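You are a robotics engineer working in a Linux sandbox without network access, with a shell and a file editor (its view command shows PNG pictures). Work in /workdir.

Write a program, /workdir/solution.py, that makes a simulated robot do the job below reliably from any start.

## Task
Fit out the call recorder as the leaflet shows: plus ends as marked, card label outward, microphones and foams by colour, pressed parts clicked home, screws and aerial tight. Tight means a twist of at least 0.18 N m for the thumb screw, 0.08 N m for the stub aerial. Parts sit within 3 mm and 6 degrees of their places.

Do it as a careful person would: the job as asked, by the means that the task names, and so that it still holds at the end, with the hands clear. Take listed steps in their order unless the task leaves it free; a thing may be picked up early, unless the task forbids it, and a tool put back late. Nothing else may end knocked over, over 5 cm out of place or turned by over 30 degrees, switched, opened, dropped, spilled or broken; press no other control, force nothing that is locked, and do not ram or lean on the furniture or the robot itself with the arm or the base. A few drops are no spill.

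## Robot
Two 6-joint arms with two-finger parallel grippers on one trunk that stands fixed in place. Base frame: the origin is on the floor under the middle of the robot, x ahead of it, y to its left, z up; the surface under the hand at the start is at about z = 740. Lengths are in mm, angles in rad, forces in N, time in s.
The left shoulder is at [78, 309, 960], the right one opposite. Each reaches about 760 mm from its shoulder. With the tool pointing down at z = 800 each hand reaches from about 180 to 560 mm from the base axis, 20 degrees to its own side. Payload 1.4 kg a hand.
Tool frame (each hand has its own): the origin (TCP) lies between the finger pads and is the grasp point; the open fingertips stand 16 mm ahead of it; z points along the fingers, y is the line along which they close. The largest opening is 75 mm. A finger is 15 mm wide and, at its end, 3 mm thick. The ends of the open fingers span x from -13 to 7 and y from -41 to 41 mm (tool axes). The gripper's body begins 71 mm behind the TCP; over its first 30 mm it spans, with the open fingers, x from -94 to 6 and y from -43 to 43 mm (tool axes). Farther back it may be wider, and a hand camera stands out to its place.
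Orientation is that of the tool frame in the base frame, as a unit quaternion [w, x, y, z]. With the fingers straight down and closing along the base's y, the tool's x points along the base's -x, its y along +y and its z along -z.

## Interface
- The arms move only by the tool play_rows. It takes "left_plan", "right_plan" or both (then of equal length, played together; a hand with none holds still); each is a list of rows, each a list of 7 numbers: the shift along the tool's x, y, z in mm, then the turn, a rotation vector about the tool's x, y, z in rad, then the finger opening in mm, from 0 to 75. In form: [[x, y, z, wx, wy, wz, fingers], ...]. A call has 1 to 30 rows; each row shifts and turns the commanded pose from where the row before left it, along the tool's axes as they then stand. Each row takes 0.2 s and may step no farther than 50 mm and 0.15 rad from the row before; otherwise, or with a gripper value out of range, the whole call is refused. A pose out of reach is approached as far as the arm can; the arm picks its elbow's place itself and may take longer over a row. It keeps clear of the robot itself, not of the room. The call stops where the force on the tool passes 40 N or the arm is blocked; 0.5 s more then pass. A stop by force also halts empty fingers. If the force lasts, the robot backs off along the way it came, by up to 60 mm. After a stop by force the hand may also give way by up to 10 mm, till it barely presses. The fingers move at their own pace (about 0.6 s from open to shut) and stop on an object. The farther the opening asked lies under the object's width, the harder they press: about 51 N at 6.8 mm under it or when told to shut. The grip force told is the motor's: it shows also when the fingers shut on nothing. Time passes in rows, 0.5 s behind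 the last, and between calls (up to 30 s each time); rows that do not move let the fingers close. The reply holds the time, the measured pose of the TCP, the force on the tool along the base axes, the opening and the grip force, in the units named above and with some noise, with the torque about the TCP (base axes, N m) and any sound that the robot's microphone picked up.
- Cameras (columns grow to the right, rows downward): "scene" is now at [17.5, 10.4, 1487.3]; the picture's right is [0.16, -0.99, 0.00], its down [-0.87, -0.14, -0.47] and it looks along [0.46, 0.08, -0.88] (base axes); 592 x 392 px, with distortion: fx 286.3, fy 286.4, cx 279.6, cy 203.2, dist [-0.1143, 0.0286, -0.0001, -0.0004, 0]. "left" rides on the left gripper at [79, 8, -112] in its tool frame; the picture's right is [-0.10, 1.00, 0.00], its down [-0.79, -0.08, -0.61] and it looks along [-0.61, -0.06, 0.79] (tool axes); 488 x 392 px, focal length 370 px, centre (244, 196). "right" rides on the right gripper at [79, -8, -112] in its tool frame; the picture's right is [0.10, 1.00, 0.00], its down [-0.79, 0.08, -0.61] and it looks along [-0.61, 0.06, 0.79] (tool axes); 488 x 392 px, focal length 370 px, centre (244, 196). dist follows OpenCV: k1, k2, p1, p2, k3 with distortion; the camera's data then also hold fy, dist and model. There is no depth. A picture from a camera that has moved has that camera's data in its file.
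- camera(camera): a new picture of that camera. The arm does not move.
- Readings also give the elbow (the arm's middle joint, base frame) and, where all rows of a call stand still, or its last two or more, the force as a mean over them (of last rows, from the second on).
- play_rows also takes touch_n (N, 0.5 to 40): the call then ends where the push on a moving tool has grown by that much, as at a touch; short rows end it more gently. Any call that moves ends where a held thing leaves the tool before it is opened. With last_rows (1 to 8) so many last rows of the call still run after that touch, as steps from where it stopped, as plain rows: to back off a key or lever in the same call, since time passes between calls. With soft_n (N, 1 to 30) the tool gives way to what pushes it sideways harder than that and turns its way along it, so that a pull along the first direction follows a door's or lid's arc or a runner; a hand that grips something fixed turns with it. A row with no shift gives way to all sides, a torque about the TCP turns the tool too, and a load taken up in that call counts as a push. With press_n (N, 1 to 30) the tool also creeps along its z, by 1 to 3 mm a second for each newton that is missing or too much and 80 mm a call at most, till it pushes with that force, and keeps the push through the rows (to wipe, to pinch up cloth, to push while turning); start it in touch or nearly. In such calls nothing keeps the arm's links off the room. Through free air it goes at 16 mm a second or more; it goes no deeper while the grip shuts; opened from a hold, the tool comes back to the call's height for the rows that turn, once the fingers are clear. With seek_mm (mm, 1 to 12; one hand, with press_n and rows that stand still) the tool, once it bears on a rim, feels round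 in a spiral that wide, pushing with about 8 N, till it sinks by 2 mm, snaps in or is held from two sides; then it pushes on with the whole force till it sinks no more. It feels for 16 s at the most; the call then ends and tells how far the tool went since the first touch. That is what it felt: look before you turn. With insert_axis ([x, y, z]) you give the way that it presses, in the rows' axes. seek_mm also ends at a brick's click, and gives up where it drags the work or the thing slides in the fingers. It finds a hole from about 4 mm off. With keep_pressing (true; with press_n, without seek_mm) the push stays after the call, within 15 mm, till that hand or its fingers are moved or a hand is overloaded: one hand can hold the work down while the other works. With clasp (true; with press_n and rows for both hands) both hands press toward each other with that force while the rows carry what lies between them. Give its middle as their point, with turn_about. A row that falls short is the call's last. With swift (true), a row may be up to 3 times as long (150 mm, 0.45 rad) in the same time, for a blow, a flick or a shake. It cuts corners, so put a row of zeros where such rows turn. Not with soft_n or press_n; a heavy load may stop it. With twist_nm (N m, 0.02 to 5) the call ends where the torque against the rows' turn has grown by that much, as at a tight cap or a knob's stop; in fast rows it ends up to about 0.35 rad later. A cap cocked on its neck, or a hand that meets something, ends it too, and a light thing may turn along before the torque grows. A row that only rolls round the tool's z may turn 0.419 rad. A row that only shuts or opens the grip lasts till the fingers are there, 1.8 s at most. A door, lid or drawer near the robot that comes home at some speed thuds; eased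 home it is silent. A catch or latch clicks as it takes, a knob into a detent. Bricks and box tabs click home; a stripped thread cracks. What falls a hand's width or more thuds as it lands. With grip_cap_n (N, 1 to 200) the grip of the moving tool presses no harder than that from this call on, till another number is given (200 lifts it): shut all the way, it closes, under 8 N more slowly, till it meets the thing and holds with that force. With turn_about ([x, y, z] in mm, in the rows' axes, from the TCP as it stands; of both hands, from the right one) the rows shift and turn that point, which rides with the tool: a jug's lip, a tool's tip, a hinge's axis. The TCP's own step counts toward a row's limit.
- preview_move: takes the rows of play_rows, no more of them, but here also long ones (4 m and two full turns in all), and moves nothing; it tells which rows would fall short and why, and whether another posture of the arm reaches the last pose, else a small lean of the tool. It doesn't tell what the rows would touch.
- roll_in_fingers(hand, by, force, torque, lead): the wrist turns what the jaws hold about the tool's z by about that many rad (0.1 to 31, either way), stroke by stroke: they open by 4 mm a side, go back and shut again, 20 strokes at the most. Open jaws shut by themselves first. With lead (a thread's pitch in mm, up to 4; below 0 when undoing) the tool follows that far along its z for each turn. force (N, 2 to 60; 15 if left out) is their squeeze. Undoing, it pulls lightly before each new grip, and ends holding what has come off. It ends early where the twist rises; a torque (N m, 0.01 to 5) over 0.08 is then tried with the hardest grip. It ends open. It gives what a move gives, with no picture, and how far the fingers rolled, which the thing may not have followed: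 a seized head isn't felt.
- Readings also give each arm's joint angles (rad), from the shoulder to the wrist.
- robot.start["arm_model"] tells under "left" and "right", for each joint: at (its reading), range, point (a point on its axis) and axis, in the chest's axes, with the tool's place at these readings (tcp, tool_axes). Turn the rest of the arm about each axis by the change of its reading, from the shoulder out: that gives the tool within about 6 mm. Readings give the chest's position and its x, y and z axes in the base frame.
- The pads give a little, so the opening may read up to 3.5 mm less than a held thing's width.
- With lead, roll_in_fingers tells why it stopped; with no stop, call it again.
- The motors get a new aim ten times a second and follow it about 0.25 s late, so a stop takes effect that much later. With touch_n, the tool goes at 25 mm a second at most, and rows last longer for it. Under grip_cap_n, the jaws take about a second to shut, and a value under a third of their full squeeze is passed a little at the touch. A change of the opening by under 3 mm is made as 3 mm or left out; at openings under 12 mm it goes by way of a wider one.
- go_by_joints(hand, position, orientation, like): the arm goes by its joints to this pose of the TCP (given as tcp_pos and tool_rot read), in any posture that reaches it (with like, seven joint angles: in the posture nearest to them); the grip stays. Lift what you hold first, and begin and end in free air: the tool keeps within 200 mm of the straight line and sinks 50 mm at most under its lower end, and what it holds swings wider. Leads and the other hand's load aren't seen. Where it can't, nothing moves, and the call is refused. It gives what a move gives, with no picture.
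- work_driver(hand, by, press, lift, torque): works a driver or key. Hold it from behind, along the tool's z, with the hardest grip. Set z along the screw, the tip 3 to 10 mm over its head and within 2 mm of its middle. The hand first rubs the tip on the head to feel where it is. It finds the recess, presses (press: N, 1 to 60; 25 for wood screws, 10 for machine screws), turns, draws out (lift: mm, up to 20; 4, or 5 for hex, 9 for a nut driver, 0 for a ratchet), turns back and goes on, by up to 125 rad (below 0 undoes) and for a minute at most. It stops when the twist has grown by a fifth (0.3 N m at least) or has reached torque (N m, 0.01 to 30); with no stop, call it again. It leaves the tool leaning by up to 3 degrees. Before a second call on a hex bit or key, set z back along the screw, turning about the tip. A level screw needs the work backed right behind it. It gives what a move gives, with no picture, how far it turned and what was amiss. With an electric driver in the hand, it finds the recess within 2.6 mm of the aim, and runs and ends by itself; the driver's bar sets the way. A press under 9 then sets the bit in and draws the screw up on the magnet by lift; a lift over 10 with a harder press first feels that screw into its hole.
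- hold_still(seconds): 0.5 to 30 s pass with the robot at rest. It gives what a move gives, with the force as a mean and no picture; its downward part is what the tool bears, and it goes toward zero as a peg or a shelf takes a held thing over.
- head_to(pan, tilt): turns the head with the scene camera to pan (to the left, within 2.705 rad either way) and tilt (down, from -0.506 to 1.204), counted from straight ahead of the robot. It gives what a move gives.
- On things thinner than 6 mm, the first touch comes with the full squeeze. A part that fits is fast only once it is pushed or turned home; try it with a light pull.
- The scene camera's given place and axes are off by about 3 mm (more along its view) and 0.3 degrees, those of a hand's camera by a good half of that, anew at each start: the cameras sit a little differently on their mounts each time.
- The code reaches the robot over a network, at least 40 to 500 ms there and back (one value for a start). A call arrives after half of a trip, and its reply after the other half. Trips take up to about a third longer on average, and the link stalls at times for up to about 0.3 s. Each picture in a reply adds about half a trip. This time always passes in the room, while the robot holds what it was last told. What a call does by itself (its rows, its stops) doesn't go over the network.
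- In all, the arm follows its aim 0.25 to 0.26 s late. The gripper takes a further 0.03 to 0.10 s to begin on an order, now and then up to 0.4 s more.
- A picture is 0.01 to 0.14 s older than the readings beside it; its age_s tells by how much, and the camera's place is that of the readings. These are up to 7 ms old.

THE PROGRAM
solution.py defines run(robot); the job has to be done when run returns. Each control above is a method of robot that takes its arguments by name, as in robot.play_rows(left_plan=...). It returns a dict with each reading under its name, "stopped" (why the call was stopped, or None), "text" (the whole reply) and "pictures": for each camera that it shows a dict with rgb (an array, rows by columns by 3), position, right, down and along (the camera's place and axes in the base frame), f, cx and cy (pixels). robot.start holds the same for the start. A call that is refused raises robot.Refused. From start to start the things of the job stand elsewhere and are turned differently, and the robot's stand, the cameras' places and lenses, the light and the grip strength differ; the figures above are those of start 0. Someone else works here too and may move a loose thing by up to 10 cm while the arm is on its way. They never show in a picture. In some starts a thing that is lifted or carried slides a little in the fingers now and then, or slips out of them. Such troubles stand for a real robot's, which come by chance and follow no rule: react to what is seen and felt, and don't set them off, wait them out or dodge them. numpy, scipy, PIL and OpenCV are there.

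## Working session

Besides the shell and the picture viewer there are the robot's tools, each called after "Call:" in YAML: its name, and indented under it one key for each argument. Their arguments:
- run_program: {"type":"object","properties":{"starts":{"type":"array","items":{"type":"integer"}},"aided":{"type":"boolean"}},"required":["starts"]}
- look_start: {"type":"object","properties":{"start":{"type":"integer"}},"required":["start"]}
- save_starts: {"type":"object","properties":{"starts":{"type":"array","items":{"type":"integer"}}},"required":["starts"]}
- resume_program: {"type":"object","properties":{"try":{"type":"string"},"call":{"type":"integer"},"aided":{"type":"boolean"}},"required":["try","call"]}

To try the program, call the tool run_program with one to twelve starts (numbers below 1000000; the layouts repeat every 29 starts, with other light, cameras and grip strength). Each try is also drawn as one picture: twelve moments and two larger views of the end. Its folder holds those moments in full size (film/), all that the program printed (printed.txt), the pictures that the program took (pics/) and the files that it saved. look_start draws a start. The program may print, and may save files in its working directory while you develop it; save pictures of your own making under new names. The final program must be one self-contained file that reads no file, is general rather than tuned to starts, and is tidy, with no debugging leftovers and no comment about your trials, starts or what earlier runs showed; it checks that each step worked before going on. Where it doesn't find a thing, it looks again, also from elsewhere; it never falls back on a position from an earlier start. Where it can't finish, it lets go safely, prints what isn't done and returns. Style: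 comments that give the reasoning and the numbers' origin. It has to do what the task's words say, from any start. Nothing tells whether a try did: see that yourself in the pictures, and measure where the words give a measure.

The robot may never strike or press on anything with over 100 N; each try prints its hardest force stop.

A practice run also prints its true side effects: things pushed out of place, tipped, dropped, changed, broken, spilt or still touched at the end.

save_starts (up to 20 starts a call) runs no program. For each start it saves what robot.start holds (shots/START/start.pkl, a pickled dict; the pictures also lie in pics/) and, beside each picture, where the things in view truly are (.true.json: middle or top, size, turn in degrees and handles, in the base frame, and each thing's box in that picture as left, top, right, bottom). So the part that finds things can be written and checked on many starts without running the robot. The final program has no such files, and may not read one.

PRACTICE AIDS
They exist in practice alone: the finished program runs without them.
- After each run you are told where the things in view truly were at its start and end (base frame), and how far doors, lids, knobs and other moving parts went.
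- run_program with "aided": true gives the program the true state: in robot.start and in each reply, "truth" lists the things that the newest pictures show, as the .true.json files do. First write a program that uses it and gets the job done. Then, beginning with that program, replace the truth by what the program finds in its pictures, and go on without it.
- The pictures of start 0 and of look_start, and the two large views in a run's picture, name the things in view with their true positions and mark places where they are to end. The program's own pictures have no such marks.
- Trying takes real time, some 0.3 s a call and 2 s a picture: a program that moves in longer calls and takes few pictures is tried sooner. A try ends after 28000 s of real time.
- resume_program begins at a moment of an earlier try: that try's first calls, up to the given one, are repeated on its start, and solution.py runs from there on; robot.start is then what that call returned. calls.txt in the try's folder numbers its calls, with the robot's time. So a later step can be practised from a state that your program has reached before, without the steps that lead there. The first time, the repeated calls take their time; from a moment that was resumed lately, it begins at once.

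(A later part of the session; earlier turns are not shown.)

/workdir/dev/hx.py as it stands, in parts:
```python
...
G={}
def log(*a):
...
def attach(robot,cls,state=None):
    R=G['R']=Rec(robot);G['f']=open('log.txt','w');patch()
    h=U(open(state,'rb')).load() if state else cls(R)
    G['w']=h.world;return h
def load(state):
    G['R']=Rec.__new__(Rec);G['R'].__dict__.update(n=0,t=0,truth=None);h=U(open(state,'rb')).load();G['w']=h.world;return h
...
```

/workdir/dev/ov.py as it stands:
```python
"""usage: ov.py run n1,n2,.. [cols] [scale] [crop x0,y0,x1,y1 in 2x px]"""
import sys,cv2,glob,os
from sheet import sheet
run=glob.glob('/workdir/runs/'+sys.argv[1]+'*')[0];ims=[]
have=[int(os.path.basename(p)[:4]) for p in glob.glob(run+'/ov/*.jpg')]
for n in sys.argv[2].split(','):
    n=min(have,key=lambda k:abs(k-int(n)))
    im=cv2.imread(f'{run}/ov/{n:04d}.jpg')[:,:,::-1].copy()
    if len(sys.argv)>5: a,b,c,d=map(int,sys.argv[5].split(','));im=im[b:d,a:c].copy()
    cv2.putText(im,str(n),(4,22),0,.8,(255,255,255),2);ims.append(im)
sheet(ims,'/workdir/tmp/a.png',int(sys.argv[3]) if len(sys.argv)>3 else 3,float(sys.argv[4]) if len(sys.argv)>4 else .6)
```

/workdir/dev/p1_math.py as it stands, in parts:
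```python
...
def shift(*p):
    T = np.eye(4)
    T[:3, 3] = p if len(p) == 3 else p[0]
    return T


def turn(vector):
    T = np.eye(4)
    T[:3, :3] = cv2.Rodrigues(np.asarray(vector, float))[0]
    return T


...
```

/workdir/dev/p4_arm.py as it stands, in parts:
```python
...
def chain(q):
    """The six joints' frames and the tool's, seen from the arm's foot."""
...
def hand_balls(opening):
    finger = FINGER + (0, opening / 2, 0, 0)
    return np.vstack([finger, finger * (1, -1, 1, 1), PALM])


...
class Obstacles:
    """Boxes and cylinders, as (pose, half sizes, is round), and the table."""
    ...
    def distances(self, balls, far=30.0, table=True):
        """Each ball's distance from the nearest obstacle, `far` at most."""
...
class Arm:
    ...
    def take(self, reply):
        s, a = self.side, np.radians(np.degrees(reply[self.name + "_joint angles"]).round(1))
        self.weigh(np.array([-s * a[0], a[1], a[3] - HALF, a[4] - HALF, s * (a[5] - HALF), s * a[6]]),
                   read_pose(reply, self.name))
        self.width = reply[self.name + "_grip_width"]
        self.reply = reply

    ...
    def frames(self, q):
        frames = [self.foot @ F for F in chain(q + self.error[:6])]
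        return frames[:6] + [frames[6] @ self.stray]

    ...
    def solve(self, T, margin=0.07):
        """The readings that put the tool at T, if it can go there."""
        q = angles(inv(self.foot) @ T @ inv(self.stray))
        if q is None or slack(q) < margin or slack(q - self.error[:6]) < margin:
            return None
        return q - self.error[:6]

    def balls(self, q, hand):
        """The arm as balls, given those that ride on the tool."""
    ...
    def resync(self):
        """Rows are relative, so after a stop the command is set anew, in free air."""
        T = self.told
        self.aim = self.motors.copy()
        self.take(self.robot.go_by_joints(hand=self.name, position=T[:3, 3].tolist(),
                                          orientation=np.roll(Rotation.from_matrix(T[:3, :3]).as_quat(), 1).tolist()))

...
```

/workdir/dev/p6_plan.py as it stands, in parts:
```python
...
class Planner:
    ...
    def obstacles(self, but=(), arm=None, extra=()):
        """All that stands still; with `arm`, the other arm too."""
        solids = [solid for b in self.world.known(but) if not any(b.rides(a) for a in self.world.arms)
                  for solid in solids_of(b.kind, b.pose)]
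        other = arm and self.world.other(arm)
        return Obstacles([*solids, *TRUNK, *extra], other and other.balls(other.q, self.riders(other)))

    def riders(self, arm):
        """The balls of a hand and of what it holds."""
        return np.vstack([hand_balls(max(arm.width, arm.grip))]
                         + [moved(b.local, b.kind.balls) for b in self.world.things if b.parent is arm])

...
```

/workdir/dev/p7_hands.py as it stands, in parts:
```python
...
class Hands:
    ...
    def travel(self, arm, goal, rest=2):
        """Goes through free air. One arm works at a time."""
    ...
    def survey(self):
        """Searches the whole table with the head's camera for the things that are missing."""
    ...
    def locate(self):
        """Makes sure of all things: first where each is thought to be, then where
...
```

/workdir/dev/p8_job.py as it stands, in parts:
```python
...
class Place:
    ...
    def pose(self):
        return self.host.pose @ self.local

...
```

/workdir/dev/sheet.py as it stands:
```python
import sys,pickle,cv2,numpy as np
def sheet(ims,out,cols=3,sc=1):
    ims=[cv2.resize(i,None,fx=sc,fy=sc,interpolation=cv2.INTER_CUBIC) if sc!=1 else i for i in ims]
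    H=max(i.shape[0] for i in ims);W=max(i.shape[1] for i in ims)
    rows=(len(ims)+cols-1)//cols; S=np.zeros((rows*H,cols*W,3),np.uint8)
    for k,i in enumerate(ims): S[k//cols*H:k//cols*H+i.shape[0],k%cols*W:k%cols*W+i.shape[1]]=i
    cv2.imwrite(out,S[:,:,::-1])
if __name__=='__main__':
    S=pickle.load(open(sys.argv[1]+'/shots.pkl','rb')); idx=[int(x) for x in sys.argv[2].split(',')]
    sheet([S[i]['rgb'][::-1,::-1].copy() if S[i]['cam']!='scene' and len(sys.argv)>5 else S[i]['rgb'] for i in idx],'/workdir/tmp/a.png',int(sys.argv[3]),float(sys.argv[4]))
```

View /workdir/tmp/a.png

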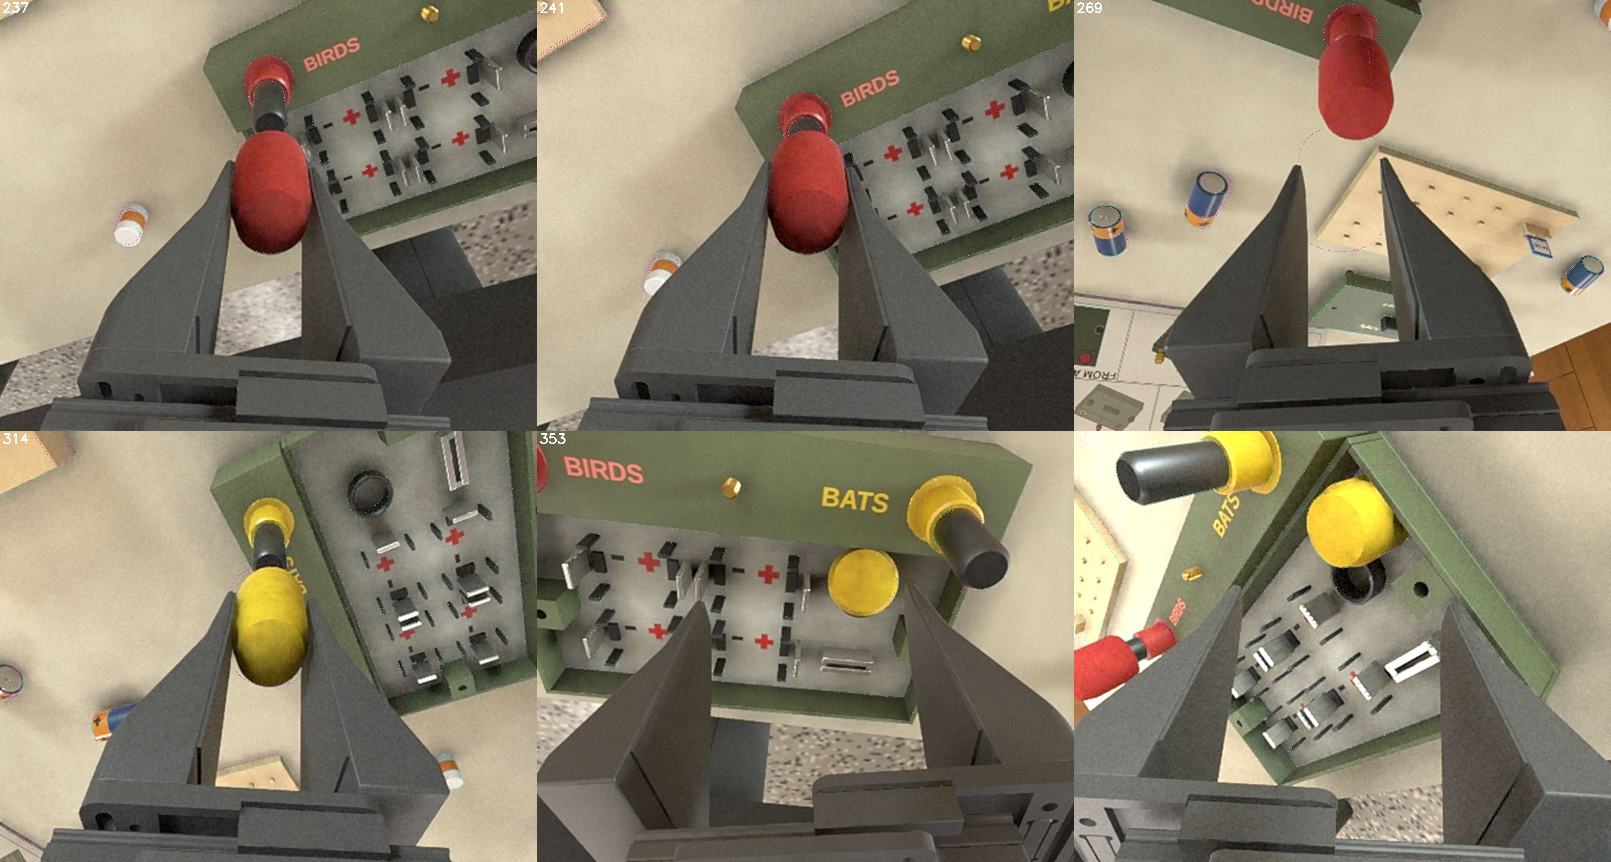

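View /workdir/runs/019_start55/film.png

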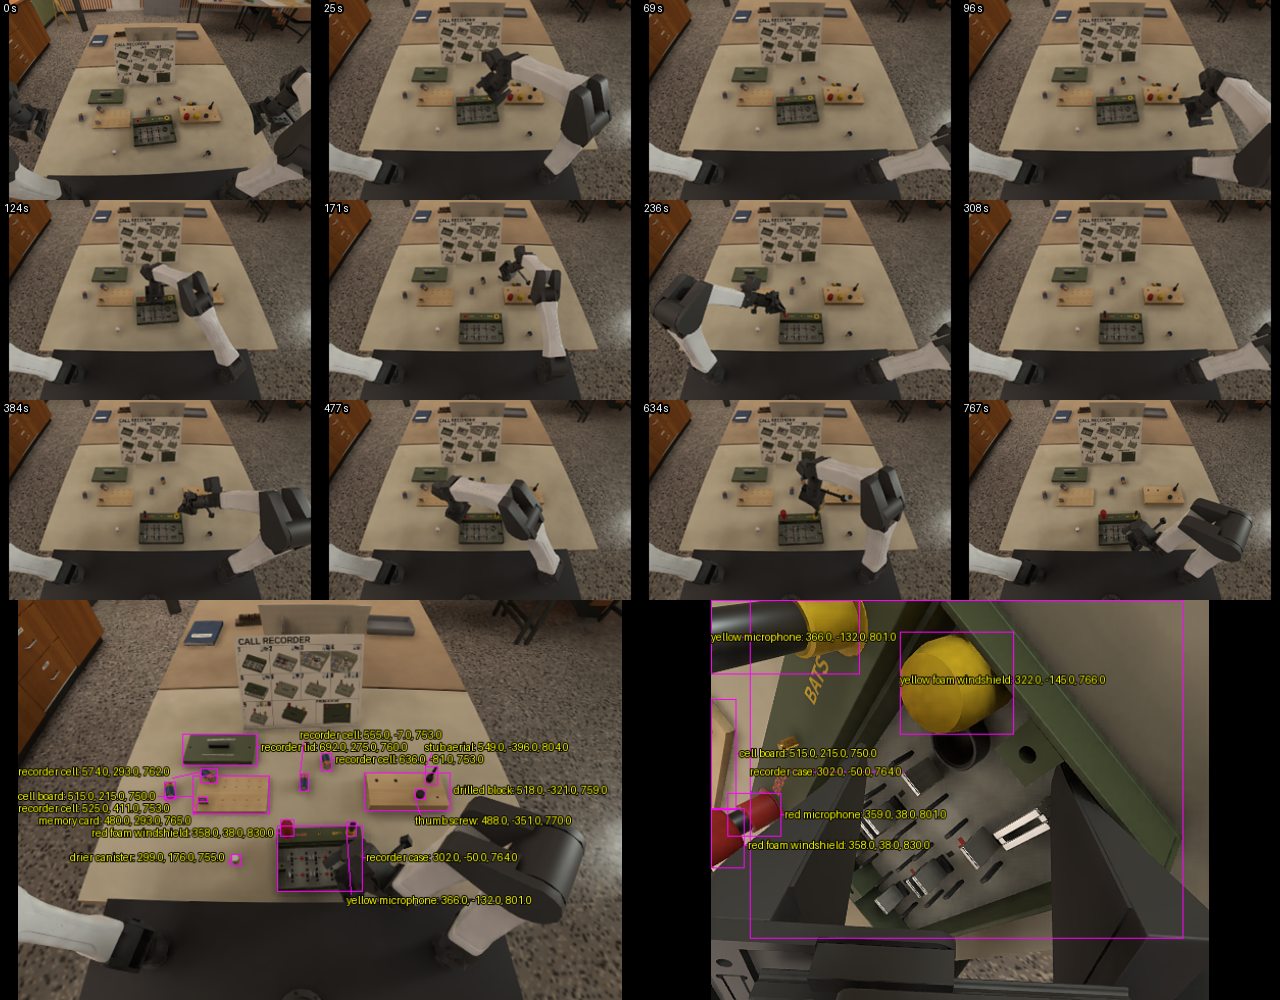

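```bash
cd /workdir/dev; ls ../runs/019_start55/state | tail -5; cat > ../tmp/t24.py <<'E'
import sys; sys.path.insert(0,'/workdir/dev')
from hx import *
for n in (369,373):
    h=load(f'/workdir/runs/019_start55/state/{n:04d}.pkl');w=h.world;pl=h.planner
    a=w.arms[1];print(n,'q',a.q,'aim',a.aim,'pose',a.pose[:3,3],a.pose[:3,2],a.load,a.reply['right_force'],a.reply['right_elbow'],a.reply['right_joint angles'])
    ob=pl.obstacles(arm=a);B=a.balls(a.q,pl.riders(a));d=ob.distances(B);print(d.min(),B[d.argmin()])
    def follow(s,path,rest=2,**o):
        for q in path[:6]:
            B=s.balls(q,pl.riders(s));d=ob.distances(B);print('  ',s.name,q,s.frames(q)[-1][:3,3],d.min().round(1),B[d.argmin()])
        raise KeyboardInterrupt
    Arm.follow=follow
    import p7_hands,p8_job
    try: h.locate()
    except KeyboardInterrupt: pass
E
python ../tmp/t24.py
```

```text
0311.pkl
0319.pkl
0347.pkl
0369.pkl
0373.pkl
369 q [ 0.86 -0.02  1.35 -2.01 -0.14  1.36] aim [ 0.88 -0.11  1.37 -1.93 -0.15  1.34] pose [ 286.06 -143.65  807.17] [ 0.48  0.37 -0.8 ] [0. 0. 0.] [1.8, 1.2, -1.5] [70.1, -288.0, 1224.1] [0.866, -0.016, 0.0, 2.922, -0.44, 1.71, -1.358]
-14.168749016389427 [ 159.83 -127.08  861.01    4.  ]
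   right [ 0.86 -0.02  1.32 -1.96 -0.13  1.3 ] [ 287.57 -142.92  806.89] -9.5 [ 164.49 -120.4   865.66    4.  ]
   right [ 0.84 -0.01  1.25 -1.86 -0.13  1.17] [ 289.88 -141.54  807.47] 0.5 [ 174.55 -107.68  875.75    4.  ]
   right [ 0.83 -0.01  1.19 -1.76 -0.12  1.04] [ 291.28 -140.25  809.56] 9.7 [ 266.66 -148.54  776.51    1.51]
   right [ 0.82 -0.01  1.12 -1.66 -0.12  0.91] [ 291.83 -138.99  813.16] 15.0 [ 264.33 -143.12  781.65    1.51]
   right [ 0.8  -0.01  1.06 -1.56 -0.11  0.79] [ 291.59 -137.75  818.28] 21.5 [ 333.19 -135.06  820.61    1.51]
   right [ 0.79 -0.01  0.99 -1.47 -0.1   0.66] [ 290.64 -136.49  824.89] 22.1 [ 332.56 -134.56  825.99    1.51]
373 q [ 0.86 -0.01  1.33 -1.99 -0.14  1.31] aim [ 0.91 -0.4   1.33 -1.62 -0.18  1.27] pose [ 288.88 -141.88  807.17] [ 0.48  0.36 -0.8 ] [0. 0. 0.] [1.3, 1.5, -1.5] [72.1, -286.0, 1224.1] [0.862, -0.005, 0.0, 2.896, -0.419, 1.716, -1.312]
-9.63985047846208 [ 164.36 -120.92  863.43    4.  ]
   right [ 0.85 -0.    1.29 -1.94 -0.14  1.33] [ 293.62 -140.84  808.49] -4.3 [ 169.66 -118.88  865.6     4.  ]
   right [ 0.82  0.01  1.22 -1.84 -0.13  1.36] [ 302.95 -139.34  811.86] 6.2 [ 180.19 -115.42  870.75    4.  ]
   right [ 0.8   0.02  1.15 -1.74 -0.12  1.38] [ 312.   -138.64  816.19] 9.2 [ 294.08 -157.81  783.35    1.51]
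   right [ 0.77  0.03  1.08 -1.64 -0.12  1.41] [ 320.71 -138.74  821.44] 5.7 [ 355.25 -119.43  831.95    1.94]
   right [ 0.75  0.04  1.01 -1.55 -0.11  1.44] [ 328.99 -139.63  827.59] 3.5 [ 365.54 -119.37  832.13    1.51]
   right [ 0.72  0.05  0.95 -1.45 -0.1   1.47] [ 336.79 -141.3   834.61] 6.5 [ 373.38 -120.83  837.53    1.51]
```

```bash
cd /workdir; cat > solution.py <<'E'
import sys; sys.path.insert(0,'/workdir/dev')
from hx import *
def run(robot):
    h=attach(robot,Job);w=h.world;a=w.arms[1];R=G['R']
    h.survey()
    trunk=Obstacles(TRUNK)
    def gapq(q):
        B=a.balls(q,hand_balls(a.width));d=trunk.distances(B,far=100,table=False);return round(d.min(),1),B[d.argmin()]
    rng=np.random.default_rng(0);first=True
    for spin,tilt,y,z in ((0,0,-100,830),(np.pi,0,-250,830),(1.5,0,-100,830),(-1.5,0,-100,830),(1.36,0.6,-140,850),(0,0.5,0,850),(-1.3,0.5,0,850),(1.0,0.3,-300,830),(-1.0,0.3,-300,830),(0,0,-300,830)):
        def T(x): return shift(x,y,z)@turn(np.arctan2(y+300,x-60)*Z)@turn(-tilt*Y)@turn(spin*Z)@DOWN
        q=a.solve(T(380),0.03)
        if q is None: log('no',spin,tilt);continue
        try: h.travel(a,q)
        except Trouble as e: log(e);continue
        xs=[x for x in range(370,150,-8) if a.solve(T(x),0.02) is not None]
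        poses=[chain(a.aim)[-1]]+[chain(a.solve(T(x),0.02))[-1] for x in xs]
        rows=[[*map(float,gap(A,B)),75.] for A,B in zip(poses,poses[1:])]
        out=R.preview_move(right_plan=rows[:30])
        log('----',spin,tilt,y,z,'\n',out['text'][:700],'\n',[(k+1,x,gapq(a.solve(T(x),0.02))[0]) for k,x in enumerate(xs)][8:],gapq(a.solve(T(xs[-1]),0.02))[1])
        if first and 'short' in out['text']:
            first=False
            for x in xs:
                a.follow([a.solve(T(x),0.02)],1);log(x,a.aim-a.motors,gapq(a.q)[0],a.reply['right_force'],a.reply['text'].split('\n')[0][:300],[k for k in a.reply if not k.startswith(('left','right'))])
                if np.abs(a.aim-a.motors).max()>0.09 or a.reply['stopped']: break
            log(a.reply['text'])
            before=a.told
            a.take(R.play_rows(right_plan=[[0,0,-15.,0,0,0,75.]]+[[0,0,0,0,0,0,75.]]*2));log('after',gap(before,a.told),a.reply['text'][:400])
            a.resync()
E
```

```text
(no output)
```

Call:
run_program:
  starts: [30]

```text
start 30: the program ran to its end; ended at 88 s after 50 calls; force stops 0; side effects: none; picture: runs/020_start30/film.png
truly, at the start (base frame, mm): recorder case middle [422.0, 4.0, 764.0], turned -72.0 degrees; drier canister middle [492.0, 211.0, 764.0], turned 74.0 degrees; recorder lid middle [683.0, 143.0, 760.0], turned 98.0 degrees; recorder cell middle [349.0, 271.0, 753.0], turned 112.0 degrees; recorder cell middle [401.0, 369.0, 753.0], turned 142.0 degrees; recorder cell middle [472.0, 404.0, 758.0], turned 110.0 degrees; recorder cell middle [613.0, -18.0, 753.0], turned 174.0 degrees; memory card middle [484.0, 351.0, 765.0], turned -88.0 degrees; thumb screw middle [435.0, -328.0, 770.0], turned -65.0 degrees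; thumb screw middle [460.0, -383.0, 770.0], turned -65.0 degrees; stub aerial middle [510.0, -343.0, 804.0], turned -65.0 degrees; red microphone middle [636.0, -117.0, 750.0], turned -36.0 degrees; yellow microphone middle [598.0, -176.0, 750.0], turned 13.0 degrees; red foam windshield middle [382.0, -220.0, 790.0], turned -65.0 degrees; yellow foam windshield middle [407.0, -275.0, 790.0], turned -65.0 degrees; drilled block middle [450.0, -288.0, 759.0], turned -65.0 degrees
truly, at the end (base frame, mm): recorder case middle [422.0, 4.0, 764.0], turned -72.0 degrees; drier canister middle [492.0, 211.0, 764.0], turned 74.0 degrees; recorder lid middle [683.0, 143.0, 760.0], turned 98.0 degrees; recorder cell middle [349.0, 271.0, 753.0], turned 112.0 degrees; recorder cell middle [401.0, 369.0, 753.0], turned 142.0 degrees; recorder cell middle [472.0, 404.0, 758.0], turned 110.0 degrees; recorder cell middle [613.0, -18.0, 753.0], turned 174.0 degrees; memory card middle [484.0, 351.0, 765.0], turned -88.0 degrees; thumb screw middle [435.0, -328.0, 770.0], turned -65.0 degrees; stub aerial middle [510.0, -343.0, 804.0], turned -65.0 degrees; red microphone middle [636.0, -117.0, 750.0], turned -36.0 degrees; yellow microphone middle [598.0, -176.0, 750.0], turned 13.0 degrees; red foam windshield middle [382.0, -220.0, 790.0], turned -65.0 degrees; yellow foam windshield middle [433.0, -229.0, 790.0], turned -89.0 degrees; drilled block middle [450.0, -288.0, 759.0], turned -65.0 degrees
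```

```bash
cd /workdir; sed 's/np.float64//g' runs/020_start30/log.txt | cut -c1-520
```

```text
[6 11] ink [np.float32(24.110481), np.float32(42.220734)]
[6 11] survey ov/0006.jpg
[8 21] ---- 0 0 -100 830 
 right hand would fall short: row 22, 23, 24, 25, 26, 27, 28 (row 22: the arm would meet the robot's body; short by 6.0 mm and 0.017 rad; no clear posture reaches the last pose from here) 
 [(9, 306, (63.7)), (10, 298, (58.3)), (11, 290, (53.3)), (12, 282, (48.6)), (13, 274, (44.3)), (14, 266, (40.5)), (15, 258, (37.3)), (16, 250, (34.7)), (17, 242, (26.2)), (18, 234, (17.3)), (19, 226, (8.5)), (20, 218, (-0.4)), (21, 210, (-9.3)), (22, 202, (-17.7)), (23, 194, (-25.5)), (24, 186, (-32.6)), (25, 178, (-38.5)), (26, 170, (-44.5)), (27, 162, (-50.7)), (28, 154, (-57.8))] [115.26 -85.5  836.     3.05]
[9 22] 370 [ 0.01 -0.03  0.02 -0.01 -0.01 -0.02] 60.5 [2.2, 1.1, -0.4] t: 22.0 ['stopped', 'text', 't', 'chest position', 'chest axes', 'head pan, tilt', 'pictures']
[10 23] 362 [ 0.01 -0.03  0.02 -0.02 -0.01 -0.01] 61.3 [2.6, 0.8, 0.2] t: 23.2 ['stopped', 'text', 't', 'chest position', 'chest axes', 'head pan, tilt', 'pictures']
[11 24] 354 [ 0.01 -0.03  0.01 -0.01  0.02  0.01] 62.1 [2.4, 1.2, -0.8] t: 24.2 ['stopped', 'text', 't', 'chest position', 'chest axes', 'head pan, tilt', 'pictures']
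[12 25] 346 [ 0.01 -0.03  0.02 -0.02  0.01  0.01] 62.7 [2.3, 1.6, -0.5] t: 25.3 ['stopped', 'text', 't', 'chest position', 'chest axes', 'head pan, tilt', 'pictures']
[13 26] 338 [ 0.01 -0.02  0.01 -0.01 -0.01  0.01] 63.5 [2.8, 1.9, 0.0] t: 26.3 ['stopped', 'text', 't', 'chest position', 'chest axes', 'head pan, tilt', 'pictures']
[14 27] 330 [ 0.01 -0.03  0.01 -0.01  0.01  0.01] 64.0 [1.9, 2.1, -0.1] t: 27.3 ['stopped', 'text', 't', 'chest position', 'chest axes', 'head pan, tilt', 'pictures']
[15 28] 322 [ 0.   -0.03  0.02 -0.02 -0.01 -0.01] 64.5 [1.6, 1.5, -0.2] t: 28.3 ['stopped', 'text', 't', 'chest position', 'chest axes', 'head pan, tilt', 'pictures']
[16 29] 314 [ 0.01 -0.03  0.02 -0.02  0.01 -0.01] 65.2 [1.4, 1.7, -0.4] t: 29.3 ['stopped', 'text', 't', 'chest position', 'chest axes', 'head pan, tilt', 'pictures']
[17 30] 306 [ 0.01 -0.03  0.02 -0.01  0.01 -0.01] 63.4 [2.0, 0.8, -0.4] t: 30.3 ['stopped', 'text', 't', 'chest position', 'chest axes', 'head pan, tilt', 'pictures']
[18 31] 298 [ 0.01 -0.03  0.02 -0.01 -0.01 -0.01] 58.3 [2.3, 1.8, -0.3] t: 31.3 ['stopped', 'text', 't', 'chest position', 'chest axes', 'head pan, tilt', 'pictures']
[19 32] 290 [ 0.01 -0.02  0.01 -0.01 -0.01 -0.01] 52.2 [3.0, 1.5, -0.7] t: 32.3 ['stopped', 'text', 't', 'chest position', 'chest axes', 'head pan, tilt', 'pictures']
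[20 33] 282 [ 0.01 -0.03  0.01 -0.01  0.01 -0.01] 47.7 [2.1, 1.1, 0.1] t: 33.3 ['stopped', 'text', 't', 'chest position', 'chest axes', 'head pan, tilt', 'pictures']
[21 34] 274 [ 0.01 -0.03  0.02 -0.01 -0.01 -0.01] 44.3 [2.1, 1.3, -0.3] t: 34.3 ['stopped', 'text', 't', 'chest position', 'chest axes', 'head pan, tilt', 'pictures']
[22 35] 266 [ 0.   -0.02  0.01 -0.01 -0.01 -0.01] 39.6 [1.2, 0.8, -0.4] t: 35.3 ['stopped', 'text', 't', 'chest position', 'chest axes', 'head pan, tilt', 'pictures']
[23 36] 258 [ 0.01 -0.03  0.02 -0.02  0.01 -0.01] 37.4 [1.8, 0.9, -0.7] t: 36.4 ['stopped', 'text', 't', 'chest position', 'chest axes', 'head pan, tilt', 'pictures']
[24 37] 250 [ 0.01 -0.02  0.01 -0.01 -0.01 -0.01] 34.0 [2.2, 1.9, -1.5] t: 37.4 ['stopped', 'text', 't', 'chest position', 'chest axes', 'head pan, tilt', 'pictures']
[25 38] 242 [ 0.01 -0.03  0.02 -0.01 -0.01 -0.01] 27.8 [2.6, 1.7, -0.3] t: 38.4 ['stopped', 'text', 't', 'chest position', 'chest axes', 'head pan, tilt', 'pictures']
[26 39] 234 [ 0.01 -0.03  0.02 -0.01  0.01 -0.01] 18.7 [1.8, 2.1, 0.0] t: 39.4 ['stopped', 'text', 't', 'chest position', 'chest axes', 'head pan, tilt', 'pictures']
[27 40] 226 [ 0.01 -0.03  0.02 -0.01 -0.01 -0.01] 9.4 [2.4, 2.3, -0.1] t: 40.4 ['stopped', 'text', 't', 'chest position', 'chest axes', 'head pan, tilt', 'pictures']
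[28 41] 218 [ 0.01 -0.02  0.02 -0.02  0.01 -0.01] -0.2 [2.3, 0.9, -0.8] t: 41.4 ['stopped', 'text', 't', 'chest position', 'chest axes', 'head pan, tilt', 'pictures']
[29 42] 210 [ 0.02 -0.02  0.02 -0.01  0.01 -0.01] -5.5 [3.0, -0.1, 0.0] t: 42.4 ['stopped', 'text', 't', 'chest position', 'chest axes', 'head pan, tilt', 'pictures']
[30 43] 202 [ 0.04 -0.04  0.04 -0.01 -0.02 -0.01] -5.6 [3.1, -0.4, -0.8] t: 43.2 ['stopped', 'text', 't', 'chest position', 'chest axes', 'head pan, tilt', 'pictures']
[31 44] 194 [ 0.07 -0.05  0.06 -0.02 -0.02 -0.01] -5.6 [3.6, 0.5, -0.4] t: 44.0 ['stopped', 'text', 't', 'chest position', 'chest axes', 'head pan, tilt', 'pictures']
[32 45] 186 [ 0.1  -0.07  0.08 -0.02 -0.02 -0.01] -5.8 [2.8, 0.7, -0.3] t: 44.8 ['stopped', 'text', 't', 'chest position', 'chest axes', 'head pan, tilt', 'pictures']
[32 45] t: 44.8
left_tcp_pos: [127.9, 562.4, 1009.3]
left_tool_rot: [-0.005, -0.611, 0.791, 0.003]
left_force: [-0.3, -1.4, -1.4]
left_torque: [0.03, -0.01, -0.01]
left_grip_width: 75.1
left_grip_force: 0.0
left_joint angles: [-1.312, 0.175, 0.0, 1.52, 1.452, 1.581, 0.003]
left_elbow: [76.9, 363.1, 1220.0]
right_tcp_pos: [212.4, -99.4, 829.4]
right_tool_rot: [0.001, -0.444, 0.896, 0.002]
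right_force: [2.8, 0.7, -0.3]
right_torque: [0.01, 0.13, 0.03]
right_grip_width: 74.7
right_grip_force: 0.1
right_joint angles: [0.92, 0.264, 0.0, 2.161, 0.714, 1.567, -0.002]
right_elbow: [113.9, -229.0, 1215.2]
right hand out of reach, approached as far as the arm can: row 1 (row 1: the arm would meet the robot's body; short by 8.0 mm and 0.035 rad)
right joints allow a turn about the tool's z of: [1.745, 0.0]
chest position: [0.2, -0.0, 960.0]
chest axes: [[1.0, 0.0, 0.0], [0.0, 1.0, 0.0], [0.0, 0.0, 1.0]]
head pan, tilt: [0.0, 1.028]
[33 46] after [ 3.41  0.89 -9.33 -0.   -0.   -0.  ] t: 46.0
left_tcp_pos: [127.9, 562.4, 1009.3]
left_tool_rot: [-0.005, -0.611, 0.791, 0.003]
left_force: [-0.3, -1.3, -1.0]
left_mean force: [-0.24, -1.31, -0.74]
left_torque: [-0.03, 0.0, -0.04]
left_grip_width: 75.1
left_grip_force: 0.0
left_joint angles: [-1.312, 0.175, 0.0, 1.52, 1.452, 1.581, 0.003]
left_elbow: [76.9, 363.1, 1220.0]
right_tcp_pos: [209.6, -101.6, 838.6]
right_tool_rot: [0.001, 
[34 47] no 3.14 0
[36 51] ---- 1.5 0 -100 830 
 right hand would fall short: row 19, 20, 21, 22, 23, 24, 25, 26, 27, 28 (row 19: the arm would meet the robot's body; short by 6.0 mm and 0.017 rad; no clear posture reaches the last pose from here) 
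 [(9, 306, (46.4)), (10, 298, (38.0)), (11, 290, (29.7)), (12, 282, (21.3)), (13, 274, (13.0)), (14, 266, (4.7)), (15, 258, (-3.6)), (16, 250, (-11.9)), (17, 242, (-15.7)), (18, 234, (-20.3)), (19, 226, (-25.5)), (20, 218, (-27.8)), (21, 210, (-33.7)), (22, 202, (-34.9)), (23, 194, (-41.8)), (24, 186, (-42.3)), (25, 178, (-49.2)), (26, 170, (-50.2)), (27, 162, (-55.7)), (28, 154, (-58.5))] [ 114.56 -125.18  836.      3.05]
[38 57] ---- -1.5 0 -100 830 
 right hand would fall short: row 24, 25, 26, 27, 28 (row 24: the arm would meet the robot's body; short by 8.0 mm and 0.035 rad; no clear posture reaches the last pose from here) 
 [(9, 306, (68.5)), (10, 298, (62.8)), (11, 290, (56.1)), (12, 282, (49.9)), (13, 274, (44.2)), (14, 266, (39.3)), (15, 258, (35.4)), (16, 250, (32.6)), (17, 242, (31.2)), (18, 234, (25.8)), (19, 226, (18.8)), (20, 218, (11.9)), (21, 210, (5.1)), (22, 202, (-1.7)), (23, 194, (-8.5)), (24, 186, (-15.2)), (25, 178, (-21.6)), (26, 170, (-27.0)), (27, 162, (-33.6)), (28, 154, (-39.1))] [ 137.72 -143.38  860.      6.84]
[40 64] ---- 1.36 0.6 -140 850 
 right hand would fall short: row 16, 17, 18, 19, 20, 21, 22, 23, 24, 25, 26, 27, 28 (row 16: the arm would meet the robot's body; short by 6.0 mm and 0.017 rad; no clear posture reaches the last pose from here) 
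 [(9, 306, (29.3)), (10, 298, (21.8)), (11, 290, (13.3)), (12, 282, (5.4)), (13, 274, (-2.2)), (14, 266, (-10.5)), (15, 258, (-18.9)), (16, 250, (-27.0)), (17, 242, (-28.4)), (18, 234, (-33.3)), (19, 226, (-36.1)), (20, 218, (-38.1)), (21, 210, (-42.0)), (22, 202, (-43.4)), (23, 194, (-48.0)), (24, 186, (-49.1)), (25, 178, (-53.3)), (26, 170, (-54.4)), (27, 162, (-58.1)), (28, 154, (-61.8))] [ 111.27 -152.99  834.8     3.05]
[42 69] ---- 0 0.5 0 850 
 right hand would fall short: row 22, 23, 24, 25, 26, 27, 28 (row 22: the arm would meet the robot's body; short by 8.0 mm and 0.017 rad; no clear posture reaches the last pose from here) 
 [(9, 306, (29.1)), (10, 298, (23.4)), (11, 290, (17.8)), (12, 282, (12.4)), (13, 274, (7.5)), (14, 266, (3.0)), (15, 258, (-0.8)), (16, 250, (-3.6)), (17, 242, (-5.0)), (18, 234, (-5.2)), (19, 226, (-8.8)), (20, 218, (-11.7)), (21, 210, (-17.5)), (22, 202, (-22.7)), (23, 194, (-26.1)), (24, 186, (-32.3)), (25, 178, (-38.3)), (26, 170, (-43.8)), (27, 162, (-49.5)), (28, 154, (-55.4))] [116.57  12.65 839.08   1.94]
[44 72] ---- -1.3 0.5 0 850 
 right hand would fall short: row 25, 26, 27, 28 (row 25: the arm would meet the robot's body; short by 3.0 mm and 0.0 rad; no clear posture reaches the last pose from here) 
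 [(9, 306, (29.6)), (10, 298, (27.0)), (11, 290, (25.4)), (12, 282, (25.0)), (13, 274, (25.0)), (14, 266, (25.0)), (15, 258, (25.0)), (16, 250, (25.0)), (17, 242, (25.0)), (18, 234, (25.0)), (19, 226, (22.9)), (20, 218, (16.4)), (21, 210, (10.1)), (22, 202, (4.0)), (23, 194, (-1.7)), (24, 186, (-7.1)), (25, 178, (-12.1)), (26, 170, (-18.4)), (27, 162, (-24.7)), (28, 154, (-29.5))] [151.02 -68.37 870.85  10.51]
[46 78] ---- 1.0 0.3 -300 830 
 right hand would fall short: row 20, 21, 22, 23, 24, 25, 26, 27, 28 (row 20: the arm would meet the robot's body; short by 8.0 mm and 0.0 rad; no clear posture reaches the last pose from here) 
 [(9, 306, (41.2)), (10, 298, (34.8)), (11, 290, (28.7)), (12, 282, (23.3)), (13, 274, (18.6)), (14, 266, (14.9)), (15, 258, (12.6)), (16, 250, (11.8)), (17, 242, (4.4)), (18, 234, (-3.6)), (19, 226, (-11.6)), (20, 218, (-19.6)), (21, 210, (-27.6)), (22, 202, (-32.2)), (23, 194, (-39.8)), (24, 186, (-42.4)), (25, 178, (-47.2)), (26, 170, (-52.7)), (27, 162, (-55.6)), (28, 154, (-61.3))] [ 111.61 -277.11  838.87    5.2 ]
[48 84] ---- -1.0 0.3 -300 830 
 right hand would fall short: row 20, 21, 22, 23, 24, 25, 26, 27, 28 (row 20: the arm would meet the robot's body; short by 8.0 mm and 0.0 rad; no clear posture reaches the last pose from here) 
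 [(9, 306, (41.2)), (10, 298, (34.8)), (11, 290, (28.7)), (12, 282, (23.3)), (13, 274, (18.6)), (14, 266, (14.9)), (15, 258, (12.6)), (16, 250, (11.8)), (17, 242, (4.4)), (18, 234, (-3.6)), (19, 226, (-11.6)), (20, 218, (-19.6)), (21, 210, (-27.6)), (22, 202, (-32.2)), (23, 194, (-39.8)), (24, 186, (-42.4)), (25, 178, (-47.2)), (26, 170, (-52.7)), (27, 162, (-55.6)), (28, 154, (-61.3))] [ 111.61 -322.89  838.87    5.2 ]
[50 88] ---- 0 0 -300 830 
 right hand would fall short: row 20, 21, 22, 23, 24, 25, 26, 27, 28 (row 20: the arm would meet the robot's body; short by 8.0 mm and 0.0 rad; no clear posture reaches the last pose from here) 
 [(9, 306, (49.8)), (10, 298, (44.8)), (11, 290, (40.4)), (12, 282, (36.6)), (13, 274, (33.8)), (14, 266, (31.9)), (15, 258, (31.0)), (16, 250, (31.0)), (17, 242, (31.0)), (18, 234, (31.0)), (19, 226, (31.0)), (20, 218, (31.0)), (21, 210, (31.0)), (22, 202, (25.6)), (23, 194, (17.6)), (24, 186, (9.6)), (25, 178, (1.6)), (26, 170, (-6.4)), (27, 162, (-14.4)), (28, 154, (-22.4))] [ 158.11 -249.    880.     10.51]
```

```bash
cd /workdir; python dev/ov.py 019_start55 228,237,250,259,307,314 3 1.3 280,80,680,500; sed -n '/^class Outline/,/^class Clues/p' dev/p3_vision.py
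```

```text
class Outline:
    """Points on the edges of items[index] that a view should show, each with
    the colour step that is to be expected across it."""

    def __init__(self, view, items, index, margin=12, most=450):
        self.view = view
        mesh, pose = items[index]
        local = inv(view.pose) @ pose
        P = apply(local, mesh.points)
        front = (mesh.normal @ local[:3, :3].T * P[mesh.start[:-1]]).sum(1) < 0
        a, b = front[mesh.sides].T
        ends = mesh.edge[((a != b) | (mesh.sharp & a)) & (P[mesh.edge, 2].min(1) > 10)]
        uv = view.pixels(P)
        span = uv[ends[:, 1]] - uv[ends[:, 0]]
        length = np.minimum(np.linalg.norm(span, axis=1), 600) + 1e-6
        total = np.r_[0, np.cumsum(length)]
        along = np.arange(0.7, total[-1], np.clip(total[-1] / 1500, 1.5, 3))
        k = np.searchsorted(total, along) - 1
        self.ends, self.share = ends[k], ((along - total[k]) / length[k])[:, None]
        self.normal = unit(span[k]) @ [[0, 1], [-1, 0]]
        self.lay_on(mesh)
        seen = apply(local, self.points)
        self.uv = view.pixels(seen)

        drawing = Drawing(view, items, view.window(mesh, pose, margin + 4))
        across = self.uv[:, None] + self.normal[:, None] * np.array([-1.6, 1.6])[:, None]
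        tones = drawing.read(drawing.rgb, across) @ OPPONENT.T
        # Shade can undo a small step in brightness, so there the colour counts the more.
        self.stress = np.ones((len(tones), 3), np.float32)
        self.stress[:, 0] = np.clip(np.abs(tones[:, 1, 0] - tones[:, 0, 0]) / (0.42 * tones[..., 0].mean(1)), 0.45, 1) ** 2
        self.step = (tones[:, 1] - tones[:, 0]) * self.stress
        owner = drawing.read(drawing.owner, across)
        hidden = cv2.dilate((drawing.owner == -2).astype(np.uint8), np.ones((5, 5), np.uint8))
        keep = np.flatnonzero(
            (drawing.read(drawing.near, across).min(1) * (seen[:, 2] - 2.5) < 1) & (owner == index).any(1)
            & (np.linalg.norm(self.step, axis=1) > 12) & (drawing.read(hidden, self.uv) == 0)
            & ((self.uv > 3) & (self.uv < view.size - 4)).all(1) & (pixel(view.blind, self.uv) == 0))
        if len(keep) > most:
            keep = keep[np.linspace(0, len(keep) - 1, most).astype(int)]
        for name in ("ends", "share", "normal", "points", "uv", "step", "stress"):
            setattr(self, name, getattr(self, name)[keep])
        self.count = len(keep)

    def lay_on(self, mesh):
        self.points = (1 - self.share) * mesh.points[self.ends[:, 0]] + self.share * mesh.points[self.ends[:, 1]]

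    def slide(self, reach, best=3):
        """The likeliest shifts in the picture, within `reach` px, of the outline as a whole."""
        pick = np.s_[::max(1, self.count // 160)]
        stride = 1.0 if reach <= 10 else 2.0
        line = np.arange(-reach, reach + 0.1, stride)
        shifts = np.stack(np.meshgrid(line, line), -1).reshape(-1, 2)
        soft = cv2.GaussianBlur(self.view.tones, (0, 0), 0.6 * stride)
        at = self.uv[pick] + shifts[:, None]
        a, b = (sample(soft, at + s * stride * self.normal[pick]) for s in (-1.1, 1.1))
        score = likeness((b - a) * self.stress[pick], self.step[pick], (a + b)[..., 0] / 2 * self.stress[pick, 0])
        score = score.mean(1).reshape(len(line), -1)
        peaks = np.flatnonzero(score >= cv2.dilate(score, np.ones((5, 5), np.uint8)))
        peaks = peaks[np.argsort(-score.ravel()[peaks])[:best]]
        return [(float(score.ravel()[k]), shifts[k]) for k in peaks]

    def search(self, reach):
        """Finds up to four edges across each point, to a fraction of a pixel."""
        s = np.arange(-reach - 1.5, reach + 1.6, 0.5)
        at = self.uv[:, None] + self.normal[:, None] * s[:, None]
        side = self.normal[:, None, ::-1] * (0.8, -0.8)
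        line = sum(sample(self.view.tones, at + k * side) for k in (-1, 0, 1)) / 3 * self.stress[:, None]
        steps, s = line[:, 4:] - line[:, :-4], s[2:-2]
        rise = (steps * unit(self.step)[:, None]).sum(-1)
        left, mid, right = rise[:, :-2], rise[:, 1:-1], rise[:, 2:]
        quality = likeness(steps, self.step[:, None], line[:, 2:-2, 0])[:, 1:-1] * ((mid >= left) & (mid > right))
        exact = s[1:-1] + 0.25 * (right - left) / np.maximum(2 * mid - left - right, 1e-6)
        top = np.argsort(-quality, axis=1)[:, :4]
        self.quality = np.take_along_axis(quality, top, 1)
        self.found = np.clip(np.take_along_axis(exact, top, 1), -reach - 1, reach + 1)

    def offsets(self, local):
        return ((self.view.pixels(apply(local, self.points)) - self.uv) * self.normal).sum(1)

    def match(self, offsets, blur):
        """Each point's miss in px and its weight, taking edges within about `blur` px."""
        miss = offsets[:, None] - self.found
        w = self.quality * np.exp(-0.5 * (miss / blur) ** 2)
        total = w.sum(1) + 1e-9
        return (w * miss).sum(1) / total, total / (total + 0.25)

    def support(self, offsets):
        """The share of the outline that lies on a fitting edge."""
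        miss = offsets[:, None] - self.found
        return float((self.quality * np.exp(-0.5 * (miss / 1.1) ** 2)).max(1).mean())


STEPS = np.diag(np.repeat([1e-3, 1e-5], 3))       # for derivatives by differences


def settle(outline, place, x, prior, blurs):
    """Least squares on edges. place(x) is the outline's pose in the camera's
    frame; x is drawn toward zero with the information matrix `prior`.
    Returns x, the outline's support and the information that it adds."""
    for k, blur in enumerate(blurs):
        now = outline.offsets(place(x))
        if k % 3 == 0:
            J = np.array([(outline.offsets(place(x + d)) - now) / d.sum() for d in STEPS]).T
        miss, weight = outline.match(now, blur)
        # Neighbouring points err together, so each counts for less than its own 0.3 px.
        weight = weight / (1.0 + blur ** 2)
        H = J.T @ (J * weight[:, None])
        x = x - np.linalg.solve(H + prior, J.T @ (weight * miss) + prior @ x)
    return x, outline.support(outline.offsets(place(x))), H


WIDE = (3.5, 3, 2.5, 2, 1.6, 1.3, 1, 1, 0.8)
NARROW = (1.5, 1.2, 1, 0.8, 0.7, 0.7)


def fit(view, moving, others, centre, cov):
    """Moves the first of the items `moving` about `centre` onto the picture's edges, given
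    the covariance of that motion; the rest ride on it. Returns as settle() does, or None."""
    pose, back = moving[0][1], inv(view.pose)
    prior = np.linalg.inv(cov)

    def place(x):
        return back @ about(centre, x) @ pose

    def outline(x, margin=12):
        return Outline(view, [(mesh, about(centre, x) @ T) for mesh, T in moving] + others, 0, margin)

    first = outline(np.zeros(6))
    if first.count < 12:
        return None
    # First the outline is slid about as a whole, also turned a little round the line of sight.
    middle = apply(pose, first.points).mean(0)
    J = np.array([(view.project(apply(about(centre, d), middle)) - view.project(middle)) / 1e-4
                  for d in np.eye(6) * 1e-4]).T
    reach = int(np.clip(3 * np.sqrt(np.linalg.eigvalsh(J @ cov @ J.T)[-1]), 4, 48))
    gain = cov @ J.T @ np.linalg.inv(J @ cov @ J.T + np.eye(2) * 0.25)
    ray = np.r_[0, 0, 0, unit(middle - view.pose[:3, 3])]
    roll = cov @ ray / np.sqrt(ray @ cov @ ray)
    roll -= gain @ J @ roll
    starts = []
    for k in (0, -1.3, 1.3) if abs(roll @ ray) * norm(first.uv.std(0)) > 2.5 else (0,):
        shape = outline(k * roll) if k else first
        if shape.count >= 12:
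            starts += [(score * np.exp(-0.01 * (x @ prior @ x)), x) for score, d in shape.slide(reach, 2)
                       for x in [k * roll + gain @ d]]
    starts.sort(key=lambda s: -s[0])
    best = None
    for score, x in starts[:3]:
        if score < 0.75 * starts[0][0]:
            break
        for blurs, span in ((WIDE, 7), (WIDE[3:], 4), (NARROW, 3))[int(reach <= 8):]:
            shape = outline(x, span)
            if shape.count < 12:
                break
            shape.search(span)
            x, support, H = settle(shape, place, x, prior, blurs)
        else:
            if best is None or support > best[1]:
                best = x, support, H
    return best


def misfit(rgb, paint, blur=0.06):
    """How badly a paint explains each pixel. Shade dims a paint; gloss, and
    blur by about the share `blur`, mix the colour of table or wood into it."""
    own, mat = PAINTS[paint], PAINTS[MAT]
    share, spread, mixed = {MAT: (0.95, 0.13, 0), WOOD: (0.9, 0.17, 0), WHITE: (0.85, 0.15, 0.03)}.get(paint, (0.78, 0.2, blur))
    ways = np.array([own * spread, mat * (mixed + 0.02), (PAINTS[WOOD] - mat) * mixed * 1.5])
    cov = ways.T @ ways + np.eye(3) * 3.5 ** 2
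    d = (rgb - (share * own + mixed * mat)) @ np.linalg.cholesky(np.linalg.inv(cov)).astype(np.float32)
    return np.log1p(np.minimum(np.einsum("...i,...i", d, d), 50) / 3) + np.float32(np.log(np.linalg.det(cov) / 2e5) / 6)


class Clues:
```

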